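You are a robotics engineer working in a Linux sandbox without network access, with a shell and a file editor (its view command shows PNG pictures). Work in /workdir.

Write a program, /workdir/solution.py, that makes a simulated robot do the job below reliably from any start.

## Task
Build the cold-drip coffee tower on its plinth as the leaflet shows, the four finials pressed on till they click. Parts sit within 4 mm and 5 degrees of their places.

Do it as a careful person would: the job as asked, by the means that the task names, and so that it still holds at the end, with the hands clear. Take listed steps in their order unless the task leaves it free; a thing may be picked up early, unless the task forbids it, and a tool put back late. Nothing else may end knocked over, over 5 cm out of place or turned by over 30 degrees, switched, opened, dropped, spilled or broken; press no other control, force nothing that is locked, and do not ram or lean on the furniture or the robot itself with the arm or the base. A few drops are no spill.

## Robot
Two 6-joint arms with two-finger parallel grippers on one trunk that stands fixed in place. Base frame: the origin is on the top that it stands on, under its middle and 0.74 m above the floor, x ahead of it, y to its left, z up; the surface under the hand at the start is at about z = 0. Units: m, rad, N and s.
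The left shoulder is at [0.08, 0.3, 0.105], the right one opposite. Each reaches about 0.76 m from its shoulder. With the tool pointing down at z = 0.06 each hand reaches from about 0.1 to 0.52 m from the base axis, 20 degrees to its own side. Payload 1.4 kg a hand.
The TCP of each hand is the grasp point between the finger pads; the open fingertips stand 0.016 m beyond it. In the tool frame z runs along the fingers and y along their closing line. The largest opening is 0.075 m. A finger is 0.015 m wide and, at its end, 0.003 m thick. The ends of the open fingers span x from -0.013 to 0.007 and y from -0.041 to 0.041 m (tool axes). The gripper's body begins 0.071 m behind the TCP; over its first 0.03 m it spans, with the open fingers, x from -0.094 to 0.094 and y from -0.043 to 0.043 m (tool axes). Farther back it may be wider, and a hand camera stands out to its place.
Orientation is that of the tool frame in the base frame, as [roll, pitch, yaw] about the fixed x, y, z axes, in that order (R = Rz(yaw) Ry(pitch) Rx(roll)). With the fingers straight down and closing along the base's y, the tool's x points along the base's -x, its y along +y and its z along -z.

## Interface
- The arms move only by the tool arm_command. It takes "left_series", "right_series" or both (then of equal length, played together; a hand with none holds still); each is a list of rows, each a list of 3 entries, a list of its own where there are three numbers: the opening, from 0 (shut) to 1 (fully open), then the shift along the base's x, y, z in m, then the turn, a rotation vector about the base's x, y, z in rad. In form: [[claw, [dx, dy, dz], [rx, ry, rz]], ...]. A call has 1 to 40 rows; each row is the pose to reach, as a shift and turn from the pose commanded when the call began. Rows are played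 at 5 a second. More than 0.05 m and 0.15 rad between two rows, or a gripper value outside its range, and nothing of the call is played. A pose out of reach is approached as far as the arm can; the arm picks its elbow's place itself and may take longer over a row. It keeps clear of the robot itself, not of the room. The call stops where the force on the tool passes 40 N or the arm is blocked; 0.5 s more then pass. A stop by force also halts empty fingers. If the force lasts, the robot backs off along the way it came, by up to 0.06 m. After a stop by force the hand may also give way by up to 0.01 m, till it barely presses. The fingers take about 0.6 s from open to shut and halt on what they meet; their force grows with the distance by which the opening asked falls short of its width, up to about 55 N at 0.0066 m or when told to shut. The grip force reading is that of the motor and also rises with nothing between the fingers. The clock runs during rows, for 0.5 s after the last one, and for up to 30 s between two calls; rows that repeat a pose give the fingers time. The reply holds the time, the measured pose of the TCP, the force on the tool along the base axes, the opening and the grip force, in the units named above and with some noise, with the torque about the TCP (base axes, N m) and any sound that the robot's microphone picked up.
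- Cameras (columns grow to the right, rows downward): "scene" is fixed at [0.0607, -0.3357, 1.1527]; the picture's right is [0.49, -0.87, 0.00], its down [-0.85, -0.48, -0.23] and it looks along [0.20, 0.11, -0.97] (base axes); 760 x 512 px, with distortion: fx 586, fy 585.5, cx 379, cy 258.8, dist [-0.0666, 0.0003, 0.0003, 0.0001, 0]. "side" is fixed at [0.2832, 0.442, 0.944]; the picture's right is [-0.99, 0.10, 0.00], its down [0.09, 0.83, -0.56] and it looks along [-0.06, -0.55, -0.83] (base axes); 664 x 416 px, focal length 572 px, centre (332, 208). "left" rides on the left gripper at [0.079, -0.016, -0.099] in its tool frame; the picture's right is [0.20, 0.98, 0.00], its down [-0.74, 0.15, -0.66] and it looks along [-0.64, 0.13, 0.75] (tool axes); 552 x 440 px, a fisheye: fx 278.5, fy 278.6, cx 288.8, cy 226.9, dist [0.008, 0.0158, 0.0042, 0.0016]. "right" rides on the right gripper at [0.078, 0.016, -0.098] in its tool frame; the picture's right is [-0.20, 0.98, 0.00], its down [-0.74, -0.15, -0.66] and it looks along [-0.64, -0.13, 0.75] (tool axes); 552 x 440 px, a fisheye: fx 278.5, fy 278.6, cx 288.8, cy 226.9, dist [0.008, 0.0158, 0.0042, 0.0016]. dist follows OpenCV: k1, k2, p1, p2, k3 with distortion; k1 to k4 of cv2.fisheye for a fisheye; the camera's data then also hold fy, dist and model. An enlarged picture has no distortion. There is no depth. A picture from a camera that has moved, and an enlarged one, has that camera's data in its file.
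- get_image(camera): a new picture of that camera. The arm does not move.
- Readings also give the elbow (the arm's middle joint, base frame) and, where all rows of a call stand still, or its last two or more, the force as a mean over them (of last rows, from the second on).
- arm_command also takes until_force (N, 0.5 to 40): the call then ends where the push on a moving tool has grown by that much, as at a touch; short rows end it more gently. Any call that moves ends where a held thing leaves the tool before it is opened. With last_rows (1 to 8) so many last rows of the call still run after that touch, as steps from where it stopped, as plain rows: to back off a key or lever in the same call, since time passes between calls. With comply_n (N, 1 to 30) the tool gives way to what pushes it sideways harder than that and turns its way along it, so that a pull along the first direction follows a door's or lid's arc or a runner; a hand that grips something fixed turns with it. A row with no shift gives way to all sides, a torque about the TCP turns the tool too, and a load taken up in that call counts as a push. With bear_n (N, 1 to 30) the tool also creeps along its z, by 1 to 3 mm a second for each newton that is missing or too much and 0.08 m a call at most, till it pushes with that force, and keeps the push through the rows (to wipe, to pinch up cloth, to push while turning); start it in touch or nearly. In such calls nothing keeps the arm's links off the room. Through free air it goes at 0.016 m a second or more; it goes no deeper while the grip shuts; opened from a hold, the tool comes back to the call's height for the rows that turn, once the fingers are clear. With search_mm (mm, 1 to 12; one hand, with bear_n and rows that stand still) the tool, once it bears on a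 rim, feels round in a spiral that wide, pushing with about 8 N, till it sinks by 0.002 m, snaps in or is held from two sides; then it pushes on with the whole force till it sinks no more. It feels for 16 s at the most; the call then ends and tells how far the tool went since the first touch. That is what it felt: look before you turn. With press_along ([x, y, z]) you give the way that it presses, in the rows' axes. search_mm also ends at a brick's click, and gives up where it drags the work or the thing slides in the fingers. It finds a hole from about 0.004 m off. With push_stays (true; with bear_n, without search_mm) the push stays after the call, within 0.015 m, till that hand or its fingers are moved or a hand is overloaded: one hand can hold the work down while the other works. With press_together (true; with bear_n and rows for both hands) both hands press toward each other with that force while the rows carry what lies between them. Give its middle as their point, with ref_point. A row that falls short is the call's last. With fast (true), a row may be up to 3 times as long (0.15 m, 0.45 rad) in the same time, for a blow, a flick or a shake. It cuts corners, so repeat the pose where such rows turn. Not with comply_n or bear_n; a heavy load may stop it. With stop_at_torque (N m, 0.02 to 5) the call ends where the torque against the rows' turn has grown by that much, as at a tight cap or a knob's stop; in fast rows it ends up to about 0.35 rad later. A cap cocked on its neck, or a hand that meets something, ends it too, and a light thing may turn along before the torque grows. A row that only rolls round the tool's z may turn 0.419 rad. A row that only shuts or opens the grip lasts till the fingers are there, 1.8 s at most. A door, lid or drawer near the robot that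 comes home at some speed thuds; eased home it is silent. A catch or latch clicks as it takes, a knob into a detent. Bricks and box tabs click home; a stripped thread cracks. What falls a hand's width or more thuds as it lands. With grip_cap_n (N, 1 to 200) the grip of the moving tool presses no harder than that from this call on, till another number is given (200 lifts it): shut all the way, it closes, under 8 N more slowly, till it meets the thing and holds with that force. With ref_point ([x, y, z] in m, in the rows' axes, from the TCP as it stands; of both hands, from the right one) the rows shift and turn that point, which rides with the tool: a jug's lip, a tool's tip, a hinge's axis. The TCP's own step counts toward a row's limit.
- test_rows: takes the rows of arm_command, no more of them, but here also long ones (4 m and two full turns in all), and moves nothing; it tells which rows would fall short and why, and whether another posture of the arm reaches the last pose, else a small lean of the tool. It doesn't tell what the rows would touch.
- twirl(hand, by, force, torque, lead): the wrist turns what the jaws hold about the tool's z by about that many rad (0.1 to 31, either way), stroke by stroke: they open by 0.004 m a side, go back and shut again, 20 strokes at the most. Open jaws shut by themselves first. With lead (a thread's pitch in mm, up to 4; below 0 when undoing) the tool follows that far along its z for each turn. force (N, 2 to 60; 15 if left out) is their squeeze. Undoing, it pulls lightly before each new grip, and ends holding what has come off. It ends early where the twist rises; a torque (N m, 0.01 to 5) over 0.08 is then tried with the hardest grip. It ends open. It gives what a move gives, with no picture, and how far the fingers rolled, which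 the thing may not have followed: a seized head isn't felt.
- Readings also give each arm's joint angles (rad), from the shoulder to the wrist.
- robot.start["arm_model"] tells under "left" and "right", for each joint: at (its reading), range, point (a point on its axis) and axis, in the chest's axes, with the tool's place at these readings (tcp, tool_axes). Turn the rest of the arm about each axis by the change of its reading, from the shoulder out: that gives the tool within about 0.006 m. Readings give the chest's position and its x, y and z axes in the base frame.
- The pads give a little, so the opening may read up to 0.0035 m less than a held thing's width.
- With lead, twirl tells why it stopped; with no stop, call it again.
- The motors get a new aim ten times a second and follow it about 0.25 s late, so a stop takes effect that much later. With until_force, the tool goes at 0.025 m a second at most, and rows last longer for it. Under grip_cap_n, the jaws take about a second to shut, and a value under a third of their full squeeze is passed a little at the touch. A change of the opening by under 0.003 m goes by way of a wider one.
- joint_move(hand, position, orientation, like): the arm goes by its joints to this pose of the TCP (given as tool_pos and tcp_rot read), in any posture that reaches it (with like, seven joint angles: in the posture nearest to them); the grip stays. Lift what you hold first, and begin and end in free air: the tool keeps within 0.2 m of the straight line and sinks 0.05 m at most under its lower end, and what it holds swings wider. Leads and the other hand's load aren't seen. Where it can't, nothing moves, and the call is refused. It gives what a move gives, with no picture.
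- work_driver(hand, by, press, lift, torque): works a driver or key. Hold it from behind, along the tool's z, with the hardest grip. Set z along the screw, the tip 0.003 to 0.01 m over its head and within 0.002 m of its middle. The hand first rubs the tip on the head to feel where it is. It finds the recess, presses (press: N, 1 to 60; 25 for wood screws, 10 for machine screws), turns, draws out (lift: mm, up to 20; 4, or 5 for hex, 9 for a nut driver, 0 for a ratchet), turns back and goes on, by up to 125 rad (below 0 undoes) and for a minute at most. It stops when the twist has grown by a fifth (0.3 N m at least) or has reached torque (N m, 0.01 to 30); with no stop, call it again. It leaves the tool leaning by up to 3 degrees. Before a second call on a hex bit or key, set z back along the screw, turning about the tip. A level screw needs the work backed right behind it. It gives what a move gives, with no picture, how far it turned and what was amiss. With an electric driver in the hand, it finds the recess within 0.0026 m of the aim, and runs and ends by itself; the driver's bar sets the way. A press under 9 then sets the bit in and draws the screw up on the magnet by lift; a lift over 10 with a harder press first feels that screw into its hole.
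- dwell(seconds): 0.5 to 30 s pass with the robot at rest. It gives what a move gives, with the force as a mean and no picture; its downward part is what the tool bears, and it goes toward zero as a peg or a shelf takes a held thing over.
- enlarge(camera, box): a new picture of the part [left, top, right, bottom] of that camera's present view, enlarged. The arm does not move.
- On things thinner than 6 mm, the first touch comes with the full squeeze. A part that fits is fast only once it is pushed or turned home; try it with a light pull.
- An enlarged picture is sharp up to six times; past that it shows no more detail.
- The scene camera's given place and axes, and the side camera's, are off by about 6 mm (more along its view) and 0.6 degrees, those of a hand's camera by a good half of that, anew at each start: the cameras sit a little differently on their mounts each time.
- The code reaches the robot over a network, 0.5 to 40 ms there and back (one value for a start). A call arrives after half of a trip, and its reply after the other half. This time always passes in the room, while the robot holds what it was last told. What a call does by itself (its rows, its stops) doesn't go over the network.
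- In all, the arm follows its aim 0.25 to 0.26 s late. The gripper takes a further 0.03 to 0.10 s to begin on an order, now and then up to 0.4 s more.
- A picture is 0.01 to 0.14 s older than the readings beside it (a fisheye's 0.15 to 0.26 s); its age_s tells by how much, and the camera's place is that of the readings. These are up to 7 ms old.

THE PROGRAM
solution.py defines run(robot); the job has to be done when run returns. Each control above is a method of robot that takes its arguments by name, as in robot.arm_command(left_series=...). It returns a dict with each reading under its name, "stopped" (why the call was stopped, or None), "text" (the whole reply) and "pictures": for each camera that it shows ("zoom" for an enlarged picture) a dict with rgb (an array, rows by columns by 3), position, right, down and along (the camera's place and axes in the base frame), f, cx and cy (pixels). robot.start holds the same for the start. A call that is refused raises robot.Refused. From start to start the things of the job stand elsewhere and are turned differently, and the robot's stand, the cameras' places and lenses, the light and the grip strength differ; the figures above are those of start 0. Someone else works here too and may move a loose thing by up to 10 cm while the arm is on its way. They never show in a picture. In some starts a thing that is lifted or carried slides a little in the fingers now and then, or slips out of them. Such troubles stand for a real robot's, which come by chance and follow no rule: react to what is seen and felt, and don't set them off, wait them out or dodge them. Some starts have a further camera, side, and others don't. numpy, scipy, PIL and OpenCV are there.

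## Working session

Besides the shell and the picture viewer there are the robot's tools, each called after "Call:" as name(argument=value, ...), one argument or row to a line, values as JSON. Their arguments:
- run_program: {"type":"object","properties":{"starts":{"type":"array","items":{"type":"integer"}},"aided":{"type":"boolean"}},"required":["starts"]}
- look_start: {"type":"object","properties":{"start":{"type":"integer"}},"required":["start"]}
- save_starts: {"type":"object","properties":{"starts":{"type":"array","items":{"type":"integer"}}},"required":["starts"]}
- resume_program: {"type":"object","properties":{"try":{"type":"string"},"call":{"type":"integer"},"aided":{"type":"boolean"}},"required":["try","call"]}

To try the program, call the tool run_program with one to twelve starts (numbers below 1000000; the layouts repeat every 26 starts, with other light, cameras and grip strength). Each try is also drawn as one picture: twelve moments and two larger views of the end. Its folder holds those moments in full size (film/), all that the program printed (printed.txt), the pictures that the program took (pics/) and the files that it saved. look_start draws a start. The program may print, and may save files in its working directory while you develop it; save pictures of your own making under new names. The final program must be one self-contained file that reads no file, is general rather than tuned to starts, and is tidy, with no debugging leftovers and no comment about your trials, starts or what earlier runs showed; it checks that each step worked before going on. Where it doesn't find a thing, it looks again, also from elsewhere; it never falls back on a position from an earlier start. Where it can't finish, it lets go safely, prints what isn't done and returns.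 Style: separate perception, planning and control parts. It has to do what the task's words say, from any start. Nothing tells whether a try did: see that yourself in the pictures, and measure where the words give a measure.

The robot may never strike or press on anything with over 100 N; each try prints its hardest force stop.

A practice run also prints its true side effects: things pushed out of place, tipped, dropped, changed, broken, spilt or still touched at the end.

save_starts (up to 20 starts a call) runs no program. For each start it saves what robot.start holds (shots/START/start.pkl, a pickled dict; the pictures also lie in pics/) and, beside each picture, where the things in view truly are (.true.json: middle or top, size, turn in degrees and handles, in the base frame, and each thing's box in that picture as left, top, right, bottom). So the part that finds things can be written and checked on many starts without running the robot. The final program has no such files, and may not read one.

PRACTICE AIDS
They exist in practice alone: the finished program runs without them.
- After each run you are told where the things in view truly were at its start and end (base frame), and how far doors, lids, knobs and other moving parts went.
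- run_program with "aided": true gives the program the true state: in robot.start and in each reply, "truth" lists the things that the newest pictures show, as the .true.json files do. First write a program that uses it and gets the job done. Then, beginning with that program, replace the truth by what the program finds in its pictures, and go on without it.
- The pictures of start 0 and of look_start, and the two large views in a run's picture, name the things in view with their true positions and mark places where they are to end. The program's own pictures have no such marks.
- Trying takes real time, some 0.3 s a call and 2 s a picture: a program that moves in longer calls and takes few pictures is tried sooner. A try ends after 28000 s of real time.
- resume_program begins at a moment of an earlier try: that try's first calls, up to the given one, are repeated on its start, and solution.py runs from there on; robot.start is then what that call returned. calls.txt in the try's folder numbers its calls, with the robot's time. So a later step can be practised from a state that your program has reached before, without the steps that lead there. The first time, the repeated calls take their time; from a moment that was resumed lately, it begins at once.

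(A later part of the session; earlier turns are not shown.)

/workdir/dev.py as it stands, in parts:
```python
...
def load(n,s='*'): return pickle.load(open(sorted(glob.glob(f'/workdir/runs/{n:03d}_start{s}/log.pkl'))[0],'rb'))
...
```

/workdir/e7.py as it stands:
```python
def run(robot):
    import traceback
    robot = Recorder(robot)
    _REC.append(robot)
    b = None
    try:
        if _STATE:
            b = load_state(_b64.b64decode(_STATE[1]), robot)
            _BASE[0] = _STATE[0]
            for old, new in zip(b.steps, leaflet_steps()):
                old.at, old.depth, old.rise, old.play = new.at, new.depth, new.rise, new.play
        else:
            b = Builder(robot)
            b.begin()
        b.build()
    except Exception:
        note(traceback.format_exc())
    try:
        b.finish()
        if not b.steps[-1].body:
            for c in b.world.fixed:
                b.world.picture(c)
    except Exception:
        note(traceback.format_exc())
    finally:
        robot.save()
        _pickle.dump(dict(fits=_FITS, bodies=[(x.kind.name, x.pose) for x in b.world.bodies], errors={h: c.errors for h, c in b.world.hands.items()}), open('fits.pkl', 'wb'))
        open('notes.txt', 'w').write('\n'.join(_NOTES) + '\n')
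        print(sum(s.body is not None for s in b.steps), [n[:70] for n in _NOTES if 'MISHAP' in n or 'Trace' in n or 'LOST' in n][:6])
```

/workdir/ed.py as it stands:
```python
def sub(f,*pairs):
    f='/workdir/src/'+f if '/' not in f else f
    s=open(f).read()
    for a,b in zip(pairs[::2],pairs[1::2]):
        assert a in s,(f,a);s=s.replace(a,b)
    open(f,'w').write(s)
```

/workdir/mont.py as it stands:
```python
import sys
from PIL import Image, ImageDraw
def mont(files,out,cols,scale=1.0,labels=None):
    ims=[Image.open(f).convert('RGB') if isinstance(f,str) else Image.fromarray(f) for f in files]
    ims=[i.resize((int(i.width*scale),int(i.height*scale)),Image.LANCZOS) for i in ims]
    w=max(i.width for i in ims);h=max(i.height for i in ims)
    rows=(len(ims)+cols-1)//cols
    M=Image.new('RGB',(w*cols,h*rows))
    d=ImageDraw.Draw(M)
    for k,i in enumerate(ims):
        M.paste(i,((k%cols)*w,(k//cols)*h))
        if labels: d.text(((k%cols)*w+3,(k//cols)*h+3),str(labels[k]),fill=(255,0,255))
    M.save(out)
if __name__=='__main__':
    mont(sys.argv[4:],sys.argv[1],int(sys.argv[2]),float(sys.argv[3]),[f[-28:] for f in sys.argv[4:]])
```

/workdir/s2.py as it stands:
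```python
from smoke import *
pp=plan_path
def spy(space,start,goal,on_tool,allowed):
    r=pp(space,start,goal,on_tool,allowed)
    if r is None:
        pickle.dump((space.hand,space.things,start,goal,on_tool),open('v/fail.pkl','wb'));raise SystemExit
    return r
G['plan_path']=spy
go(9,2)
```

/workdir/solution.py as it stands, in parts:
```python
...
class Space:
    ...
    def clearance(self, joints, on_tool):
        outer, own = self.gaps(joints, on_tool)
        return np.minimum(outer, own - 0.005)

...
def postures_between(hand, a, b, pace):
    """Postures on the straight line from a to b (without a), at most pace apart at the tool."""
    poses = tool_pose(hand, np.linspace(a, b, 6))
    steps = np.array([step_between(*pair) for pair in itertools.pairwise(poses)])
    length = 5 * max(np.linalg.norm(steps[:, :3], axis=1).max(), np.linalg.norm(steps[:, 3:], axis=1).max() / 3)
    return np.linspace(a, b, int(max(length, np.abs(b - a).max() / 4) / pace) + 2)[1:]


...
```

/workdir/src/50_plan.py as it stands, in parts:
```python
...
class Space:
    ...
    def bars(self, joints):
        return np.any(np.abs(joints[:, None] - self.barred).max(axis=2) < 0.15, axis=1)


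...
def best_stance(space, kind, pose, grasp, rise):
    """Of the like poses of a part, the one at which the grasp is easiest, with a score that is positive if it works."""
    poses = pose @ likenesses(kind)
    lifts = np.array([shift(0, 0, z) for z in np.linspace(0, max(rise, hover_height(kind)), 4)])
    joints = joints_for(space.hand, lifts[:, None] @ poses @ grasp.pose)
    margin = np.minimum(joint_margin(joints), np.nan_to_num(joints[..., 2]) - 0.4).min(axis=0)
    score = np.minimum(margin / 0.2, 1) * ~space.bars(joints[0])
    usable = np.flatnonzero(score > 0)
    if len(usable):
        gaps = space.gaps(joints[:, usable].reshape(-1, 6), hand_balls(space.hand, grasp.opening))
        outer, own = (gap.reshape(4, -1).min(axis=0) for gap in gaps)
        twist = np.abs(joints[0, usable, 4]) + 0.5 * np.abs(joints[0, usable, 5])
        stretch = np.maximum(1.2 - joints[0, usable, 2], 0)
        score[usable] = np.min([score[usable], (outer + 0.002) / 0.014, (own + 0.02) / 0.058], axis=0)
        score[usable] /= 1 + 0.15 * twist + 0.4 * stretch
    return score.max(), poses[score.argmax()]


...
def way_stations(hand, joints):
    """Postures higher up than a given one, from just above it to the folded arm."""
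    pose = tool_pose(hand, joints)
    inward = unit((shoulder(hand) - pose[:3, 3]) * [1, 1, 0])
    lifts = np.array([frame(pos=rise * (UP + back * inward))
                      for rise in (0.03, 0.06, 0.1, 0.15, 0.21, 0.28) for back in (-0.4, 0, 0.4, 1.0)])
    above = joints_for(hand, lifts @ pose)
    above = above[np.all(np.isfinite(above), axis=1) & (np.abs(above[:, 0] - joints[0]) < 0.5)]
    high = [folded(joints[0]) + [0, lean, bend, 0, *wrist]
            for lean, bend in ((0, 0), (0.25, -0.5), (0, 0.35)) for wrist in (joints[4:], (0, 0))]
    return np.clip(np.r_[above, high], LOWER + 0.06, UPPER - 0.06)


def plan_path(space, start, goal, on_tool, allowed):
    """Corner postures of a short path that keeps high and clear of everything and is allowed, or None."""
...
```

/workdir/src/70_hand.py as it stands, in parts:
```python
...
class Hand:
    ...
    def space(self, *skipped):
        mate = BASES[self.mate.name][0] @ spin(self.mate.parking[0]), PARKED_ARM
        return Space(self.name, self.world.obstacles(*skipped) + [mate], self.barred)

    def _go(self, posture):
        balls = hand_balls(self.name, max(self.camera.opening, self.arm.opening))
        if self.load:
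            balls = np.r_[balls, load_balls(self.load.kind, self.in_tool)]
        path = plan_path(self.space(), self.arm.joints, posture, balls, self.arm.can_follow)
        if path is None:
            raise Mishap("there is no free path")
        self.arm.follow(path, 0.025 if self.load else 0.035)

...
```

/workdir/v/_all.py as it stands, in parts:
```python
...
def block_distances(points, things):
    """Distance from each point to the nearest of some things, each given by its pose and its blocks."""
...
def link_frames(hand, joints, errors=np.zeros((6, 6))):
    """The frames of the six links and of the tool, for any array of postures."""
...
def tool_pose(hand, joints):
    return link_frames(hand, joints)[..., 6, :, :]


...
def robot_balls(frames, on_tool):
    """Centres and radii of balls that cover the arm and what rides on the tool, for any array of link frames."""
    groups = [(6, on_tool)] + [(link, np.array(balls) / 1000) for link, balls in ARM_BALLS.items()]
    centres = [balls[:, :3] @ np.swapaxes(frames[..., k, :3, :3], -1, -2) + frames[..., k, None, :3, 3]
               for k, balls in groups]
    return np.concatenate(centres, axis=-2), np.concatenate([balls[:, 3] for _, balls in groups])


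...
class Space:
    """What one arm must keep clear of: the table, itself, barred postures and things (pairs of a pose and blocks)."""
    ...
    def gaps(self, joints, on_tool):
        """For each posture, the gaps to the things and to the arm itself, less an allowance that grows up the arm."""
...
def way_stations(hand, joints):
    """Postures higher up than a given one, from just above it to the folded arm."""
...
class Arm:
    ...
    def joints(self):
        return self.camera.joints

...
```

```bash
cd /workdir; (timeout 575 python3 smoke.py 0 2 3 5 > v/s1.txt 2>&1 &) ; timeout 570 python3 smoke.py 7 9 10 12 2>&1 | tail -40|uniq -f1; sleep 5; tail -40 v/s1.txt|uniq -f1
```

```text
9 missing ['shelf'] plinth [ 0.26 -0.18] 20s
 done 21 calls 355 pics 365 sim 799 cpu 63 noview 4
   r:1.0/24 r:1.12/16 r:0.9/36 l:0.99/24 l:0.51/30 l:0.82/30 r:1.07/24 r:0.34/48 r:1.04/30 r:1.01/30 l:0.77/36 r:0.68/65 r:0.36/24 r:0.72/30 r:0.72/30 r:0.7/30 r:0.65/42 r:0.84/42 r:0.89/56 r:0.6/42
moke.py", line 35, in go
    b.begin();print(n,'missing',[k.name for k in b.finder.missing()],'plinth',b.plinth.pose[:2,3].round(2),'%.0fs'%(time.time()-t))
    ~~~~~~~^^
  File "/workdir/v/_all.py", line 1965, in begin
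    raise Stuck("the plinth was not found")
dev.Stuck: the plinth was not found

 done 0 calls 20 pics 0 sim 87 cpu 33 noview 0
   
10 missing [] plinth [0.26 0.04] 9s
 done 21 calls 343 pics 383 sim 724 cpu 70 noview 0
   r:1.19/8 l:1.07/16 l:0.96/24 l:1.07/24 l:1.02/8 l:0.92/16 r:1.07/24 r:0.38/24 l:1.03/30 l:0.91/36 l:1.03/30 l:0.96/30 l:0.39/30 l:0.71/30 r:0.67/30 l:0.7/30 l:0.66/36 r:0.95/36 l:0.93/48 r:0.57/42
12 missing ['carafe', 'lid'] plinth [ 0.27 -0.41] 24s
 done 21 calls 342 pics 360 sim 760 cpu 63 noview 0
   r:0.39/20 r:1.12/16 r:1.04/8 r:1.13/8 r:0.95/8 r:0.92/16 r:1.08/24 r:0.37/30 r:1.03/30 r:0.98/30 r:1.03/30 r:0.99/36 r:0.46/36 r:0.71/30 r:0.69/30 r:0.7/30 r:0.38/48 r:0.79/42 r:0.89/56 r:0.63/42
0 missing ['drip filter'] plinth [ 0.26 -0.21] 14s
 done 21 calls 343 pics 369 sim 763 cpu 64 noview 0
   r:1.09/8 r:1.06/16 r:0.88/30 r:1.05/24 r:0.95/30 r:0.77/24 r:0.47/16 r:0.36/24 r:1.04/30 r:0.96/36 r:1.0/30 r:0.93/42 r:0.51/42 r:0.72/30 r:0.69/36 r:0.72/30 r:0.7/30 l:0.87/56 l:0.85/65 r:0.58/48
3 missing ['shelf'] plinth [0.21 0.1 ] 21s
 done 21 calls 351 pics 369 sim 800 cpu 78 noview 4
   l:0.88/30 l:1.16/8 l:0.97/16 l:1.05/16 l:0.98/16 l:0.92/8 r:1.08/24 r:0.37/30 l:0.97/30 l:0.88/36 l:0.96/30 l:0.91/36 l:0.46/36 r:0.71/30 r:0.63/36 l:0.71/30 l:0.66/42 r:0.84/42 l:0.63/48 l:0.62/42
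```

```bash
cd /workdir; sleep 120; tail -n +7 v/s1.txt|uniq -f1 | cut -c1-250
```

```text
2 missing ['coffee cylinder', 'water flask', 'finial'] plinth [ 0.27 -0.31] 43s
 done 21 calls 380 pics 382 sim 873 cpu 109 noview 0
   r:1.11/8 r:1.05/16 r:0.85/16 r:1.04/16 r:0.94/30 r:0.64/8 r:1.06/24 r:0.37/24 r:1.02/30 r:0.98/36 r:1.03/30 r:0.96/36 s:[/0.285! r:0.5/30 r:0.7/30 r:0.69/36 r:0.7/30 f:0.019/[0.195! r:0.69/36 r:0.57/48 r:0.88/56 r:0.32/42
5 missing ['finial'] plinth [ 0.27 -0.11] 12s
Traceback (most recent call last):
  File "/workdir/smoke.py", line 46, in go
    b.build()
  File "/workdir/v/_all.py", line 2089, in build
    raise Stuck(f"the {step.kind.name} could not be seated")
dev.Stuck: the shelf could not be seated

 done 13 calls 240 pics 242 sim 532 cpu 48 noview 0
   r:0.82/48 r:1.01/30 r:0.9/36 l:1.07/16 l:0.97/24 r:0.86/8 r:1.14/16 r:0.38/24 r:0.97/36 r:0.92/48 l:1.04/30 l:0.9/36 r:0.41/42 r:0.41/42 r:0.41/42 r:0.41/42 r:0.41/42 r:0.41/42 r:0.41/42 r:0.41/42
   222 MISHAP there is no free path
```

```bash
cd /workdir; sed -i 's/go(9,2)/go(9,5)/' s2.py; timeout 500 python3 s2.py 2>&1 | tail -3; cat > s3.py <<'E'
from dev import *
hand,things,start,goal,on_tool=pickle.load(open('v/fail.pkl','rb'));sp=Space(hand,things[:-1])
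print(hand,start.round(2),goal.round(2),tool_pose(hand,np.array([start,goal]))[:,:3,3].round(3),np.array(sp.gaps(np.array([start,goal]),on_tool)).round(3))
for q in (start,goal):
    W=way_stations(hand,q);print((np.array(sp.gaps(W,on_tool))*1000).round())
F=link_frames(hand,goal[None]);c,r=robot_balls(F,on_tool)
for p,b in things:
    d=block_distances(c[0],[(p,b)])-r
    if d.min()<.03: print(p[:2,3].round(2),b[:,5].max(),d.min().round(3),d.argmin(),len(on_tool))
E
python3 s3.py | sed 's/np.float64//g'; tail -12 v/smoke5.txt | cut -c1-100
```

```text
5 missing ['finial'] plinth [ 0.27 -0.11] 15s
right [ 0.73 -0.7   1.6   1.47 -0.   -0.  ] [ 1.21  0.95  0.82  1.13 -0.7  -1.2 ] [[ 0.165 -0.206  0.303]
 [ 0.178  0.219  0.045]] [[0.109 0.014]
 [0.055 0.188]]
[[127. 133. 140. 152. 159. 158. 157. 163. 159. 157. 109. 109. 159. 159.  72.  72.]
 [ 69.  69.  69.  70.  79.  79.  80.  82.  82.  82.  55.  55.  82.  82.  17.  17.]]
[[ 14.  15.  18.  13.  13. -27.  -7. -48.  -9.  25.  50.  71.  92.  54.  78.  54.  84.]
 [178. 183. 189. 178. 187. 168. 181. 163. 170. 163. 163. 133.  55. 164.  82.  74.  17.]]
[0.2  0.25] 0.01 0.022 2 75
[0.06 0.3 ] 0.58 0.022 81 75
226 STEP shelf right 0.41 42 0.053 True
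226 MISHAP there is no free path
228 STEP shelf right 0.41 42 0.053 True
228 MISHAP there is no free path
230 STEP shelf right 0.41 42 0.053 True
230 MISHAP there is no free path
232 STEP shelf right 0.41 42 0.053 True
232 MISHAP there is no free path
234 STEP shelf right 0.41 42 0.053 True
234 MISHAP there is no free path
236 STEP shelf right 0.41 42 0.053 True
236 MISHAP there is no free path
```

```bash
cd /workdir; python3 - <<'E'
import ed
ed.sub('50_plan.py','for back in (-0.4, 0, 0.4, 1.0)','for back in (-0.4, 0, 0.4, 1.0, 2.5)')
ed.sub('70_hand.py','''        if path is None:
''','''        if path is None:
            self.barred.append(posture)
''')
ed.sub('50_plan.py','* ~space.bars(joints[0])','* ~(space.bars(joints[0]) | space.bars(joints[-1]))')
E
cat > s3.py <<'E'
from dev import *
hand,things,start,goal,on_tool=pickle.load(open('v/fail.pkl','rb'));sp=Space(hand,things[:-1])
t=time.time();print(plan_path(sp,start,goal,on_tool,lambda c:True),time.time()-t)
E
python3 s3.py;  timeout 570 python3 smoke.py 5 2>&1 | tail -40|uniq -f1; ./build.sh rec.py e7.py
```

```text
None 2.367671012878418
5 missing ['finial'] plinth [ 0.27 -0.11] 15s
 done 21 calls 373 pics 389 sim 831 cpu 74 noview 0
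   r:0.82/48 r:1.01/30 r:0.9/36 l:1.07/16 l:0.97/24 r:0.86/8 r:1.14/16 r:0.38/24 r:0.97/36 r:0.92/48 l:1.04/30 l:0.9/36 r:0.41/42 l:0.37/36 r:0.72/30 r:0.72/30 r:0.7/30 r:0.68/30 r:1.0/36 l:0.89/56 l:0.022/[! r:0.63/42
   222 MISHAP there is no free path
2236 solution.py
```

```bash
cd /workdir; cat > s3.py <<'E'
from dev import *
hand,things,start,goal,on_tool=pickle.load(open('v/fail.pkl','rb'));sp=Space(hand,things[:-1])
for q in way_stations(hand,goal)[:12]:
    P=postures_between(hand,goal,q,.012);print(q.round(2),(sp.clearance(P,on_tool)*1000).round()[:12])
F=link_frames(hand,goal[None]);c,r=robot_balls(F,on_tool);print(c[0,-10:].round(2))
E
python3 s3.py; ls runs | tail -3; head -c 300 solution.py; tail -5 solution.py | cut -c1-150
```

```text
[ 1.21  0.98  0.64  1.27 -0.7  -1.2 ] [14. 14. 14. 14.]
[ 1.2   0.89  0.82  1.2  -0.7  -1.2 ] [14. 15. 15.]
[ 1.2   0.78  1.    1.12 -0.7  -1.21] [15. 15. 17. 18.]
[ 1.18  0.57  1.34  1.   -0.7  -1.23] [15. 15. 16. 18. 19. 21. 24. 26. 29. 30. 31.]
[ 1.2   0.84  0.79  1.28 -0.7  -1.21] [14. 15. 15. 16. 16. 13.]
[ 1.19  0.64  1.13  1.15 -0.7  -1.22] [15. 16. 17. 18. 20. 23. 20. 13.]
[ 1.15  0.28  1.65  1.02 -0.71 -1.27] [15. 16. 18. 20. 22. 25. 28. 31. 31. 28. 26. 25.]
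[ 1.19  0.8   0.69  1.42 -0.7  -1.21] [ 14.  15.  15.  16.  16.  12.   2.  -7. -17. -27.]
[ 1.17  0.47  1.22  1.23 -0.71 -1.24] [ 15.  16.  17.  19.  21.  21.  14.   6.  -1.  -8. -13. -12.]
[ 1.07 -0.08  1.88  1.21 -0.72 -1.37] [16. 19. 21. 25. 28. 26. 20. 14. 10.  8.  9. 13.]
[ 1.19  0.87  0.32  1.48 -0.7  -1.22] [ 15.  15.  15.  16.  16.   9.  -2. -11. -16. -17. -22. -29.]
[ 1.15  0.3   1.26  1.39 -0.71 -1.27] [ 15.  16.  18.  19.  21.  16.   8.  -1.  -9. -16. -17. -13.]
[[ 0.24  0.17  0.13]
 [ 0.1  -0.18  0.18]
 [ 0.13 -0.13  0.22]
 [ 0.14 -0.08  0.26]
 [ 0.17 -0.02  0.3 ]
 [ 0.19  0.04  0.29]
 [ 0.21  0.1   0.28]
 [ 0.23  0.15  0.27]
 [ 0.25  0.2   0.24]
 [ 0.26  0.22  0.21]]
012_start5
013_start12
013_start2
"""Builds the cold-drip coffee tower on its plinth, step by step as the leaflet shows."""

import itertools
from contextlib import suppress
from dataclasses import dataclass, replace

import cv2
import numpy as np
from scipy.linalg import block_diag
from scipy.sparse.csgraph import dijkstra
from sci    finally:
        robot.save()
        _pickle.dump(dict(fits=_FITS, bodies=[(x.kind.name, x.pose) for x in b.world.bodies], errors={h: c.errors for h, c in b.world.hands.items()}),
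        open('notes.txt', 'w').write('\n'.join(_NOTES) + '\n')
        print(sum(s.body is not None for s in b.steps), [n[:70] for n in _NOTES if 'MISHAP' in n or 'Trace' in n or 'LOST' in n][:6])
```

```bash
cd /workdir && ls && cat build.sh && cat e7.py && wc -l src/*.py solution.py
```

```text
__pycache__
ana.py
build.sh
dev.py
e1.py
e2.py
e3.py
e4.py
e5.py
e6.py
e7.py
e8.py
e9.py
ed.py
f1.py
f2.py
f3.py
f4.py
f5.py
f6.py
f7.py
f8.py
g1.py
g10.py
g11.py
g12.py
g13.py
g14.py
g15.py
g2.py
g3.py
g4.py
g5.py
g6.py
g7.py
g8.py
g9.py
h1.py
h2.py
h3.py
h4.py
h5.py
i1.py
i2.py
i3.py
i4.py
i5.py
i6.py
k0.py
lag.py
mont.py
pics
rec.py
runs
rv.py
s2.py
s3.py
shapefit.py
shots
show.py
smoke.py
solution.py
src
src_run12
start0
v
xlib.py
#!/bin/bash
# usage: build.sh [extra.py]  -> solution.py
cd /workdir; python3 - "$@" <<'P'
import glob,sys
fs=sorted(glob.glob('src/*.py'))+sys.argv[1:]
open('solution.py','w').write('\n\n\n'.join(open(f).read().strip('\n') for f in fs)+'\n')
P
python3 -m py_compile solution.py && wc -l solution.py
def run(robot):
    import traceback
    robot = Recorder(robot)
    _REC.append(robot)
    b = None
    try:
        if _STATE:
            b = load_state(_b64.b64decode(_STATE[1]), robot)
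            _BASE[0] = _STATE[0]
            for old, new in zip(b.steps, leaflet_steps()):
                old.at, old.depth, old.rise, old.play = new.at, new.depth, new.rise, new.play
        else:
            b = Builder(robot)
            b.begin()
        b.build()
    except Exception:
        note(traceback.format_exc())
    try:
        b.finish()
        if not b.steps[-1].body:
            for c in b.world.fixed:
                b.world.picture(c)
    except Exception:
        note(traceback.format_exc())
    finally:
        robot.save()
        _pickle.dump(dict(fits=_FITS, bodies=[(x.kind.name, x.pose) for x in b.world.bodies], errors={h: c.errors for h, c in b.world.hands.items()}), open('fits.pkl', 'wb'))
        open('notes.txt', 'w').write('\n'.join(_NOTES) + '\n')
        print(sum(s.body is not None for s in b.steps), [n[:70] for n in _NOTES if 'MISHAP' in n or 'Trace' in n or 'LOST' in n][:6])
    12 src/00_head.py
   101 src/10_geom.py
   175 src/20_solids.py
    99 src/25_parts.py
   165 src/30_view.py
   109 src/35_build.py
   137 src/40_belief.py
    71 src/42_spot.py
   180 src/44_world.py
   105 src/46_find.py
   216 src/50_plan.py
    69 src/55_steps.py
   166 src/60_arm.py
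   290 src/70_hand.py
   177 src/80_job.py
  2236 solution.py
  4308 total
```

```bash
cd /workdir && cat rec.py
```

```text
import pickle as _pickle, time as _time, io as _io, base64 as _b64, zlib as _zlib
np.set_printoptions(precision=4, suppress=True, linewidth=200)


class Recorder:
    def __init__(self, robot):
        self._r, self.start, self.Refused, self.log, self.tag, self.truth = robot, robot.start, robot.Refused, [], None, None

    def __getattr__(self, name):
        def call(**k):
            r = getattr(self._r, name)(**k)
            self.truth = r.get('truth') or self.truth
            keep = {**r, 'pictures': {n: {**p, 'rgb': cv2.imencode('.jpg', p['rgb'], [1, 95])[1]} for n, p in r.get('pictures', {}).items()}}
            self.log.append(dict(name=name, tag=self.tag, args=k, r=keep))
            return r
        return call

    def save(self):
        _pickle.dump(dict(start=self.start, log=self.log), open('log.pkl', 'wb'))


_REC, _NOTES, _FITS, _BASE = [], [], [], [0]
_KINDS = [PLINTH, RACK, LEG, POST, SHELF, CARAFE, CYLINDER, FLASK, FILTER, NEEDLE, LID, FINIAL, LEAFLET]


def note(*a):
    _NOTES.append('%d ' % (len(_REC[0].log) if _REC else 0) + ' '.join(str(x) for x in a))


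def note_fit(self, camera, view, body, fit, prior):
    if not _REC:
        return
    C = camera.locate(view)[0]
    _FITS.append(dict(call=len(_REC[0].log) - 1, cam=camera.name, kind=body.kind.name, pose=fit.pose, prior=prior, q=fit.quality, n=len(fit.points), held=bool(body.holder),
                      C=C, riders=0, mount=getattr(camera, 'mount', None), opening=getattr(camera, 'opening', 0), seated=body.seated,
                      others=[(b.kind.name, self.sighting(camera, b, view)[0]) for b in self.bodies if b is not body]))
    d = step_between(prior, fit.pose)
    note('    see', camera.name[:2], body.kind.name + '*' * bool(body.holder), '%.2f' % fit.quality, len(fit.points), (C[:3, :3] @ d[:3] * 1000).round(1), (C[:3, :3] @ d[3:] * 1000).round())


def note_truth(text, hand, step):
    T, w = _REC[0].truth, hand.world
    if not T:
        return
    def err(b):
        m = apply(w.placing(b)[0], b.kind.height / 2 * UP)
        c = min((np.array(t['centre']) for t in T if abs(t['size'][2] - b.kind.height) < .0015), key=lambda c: np.linalg.norm(c - m), default=m * np.nan)
        return m - c
    base = np.mean([err(s.body) for s in step.supports], axis=0)
    note(text, 'belief-truth held', (err(hand.load) * 1000).round(1), 'support', (base * 1000).round(1))


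class _P(_pickle.Pickler):
    def persistent_id(self, o):
        if isinstance(o, Recorder):
            return 'robot'
        if isinstance(o, Kind):
            return _KINDS.index(o)
        if isinstance(o, View):
            return ('view', {k: v for k, v in o.__dict__.items() if k in ('size', 'focal', 'centre', 'model', 'dist', 'told_pose')})
        if isinstance(o, (Builder, World, Finder, Hand, Arm, Step, Body, Belief, HandCamera, FixedCamera, Grasp)):
            if id(o) not in self.seen:
                self.seen[id(o)] = (len(self.seen), o)
            return ('obj', type(o).__name__, self.seen[id(o)][0])


def note_state(b):
    for h in b.hands.values():
        h.arm.reply = {k: v for k, v in h.arm.reply.items() if k not in ('pictures', 'truth')}
    f = _io.BytesIO()
    p = _P(f)
    p.seen, k = {}, 0
    p.dump(b)
    while k < len(p.seen):
        p.dump(list(p.seen.values())[k][1].__dict__)
        k += 1
    open('state_%02d_%d.bin' % (sum(s.body is not None for s in b.steps), _BASE[0] + len(_REC[0].log)), 'wb').write(_zlib.compress(f.getvalue()))


def load_state(data, robot):
    objs = {}
    class U(_pickle.Unpickler):
        def persistent_load(self, i):
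            if i == 'robot':
                return robot
            if isinstance(i, int):
                return _KINDS[i]
            if i[0] == 'view':
                v = object.__new__(View)
                v.__dict__.update(i[1])
                return v
            if i[2] not in objs:
                objs[i[2]] = object.__new__(globals()[i[1]])
            return objs[i[2]]
    u = U(_io.BytesIO(_zlib.decompress(data)))
    b, k = u.load(), 0
    while k < len(objs):
        objs[k].__dict__.update(u.load())
        k += 1
    return b


_STATE = None
```

```bash
cd /workdir && ./build.sh rec.py e7.py && df -h /workdir | tail -1 && du -sh runs
```

```text
2236 solution.py
/dev/vda        252G  3.4G   78G   5% /
1.7G	runs
```

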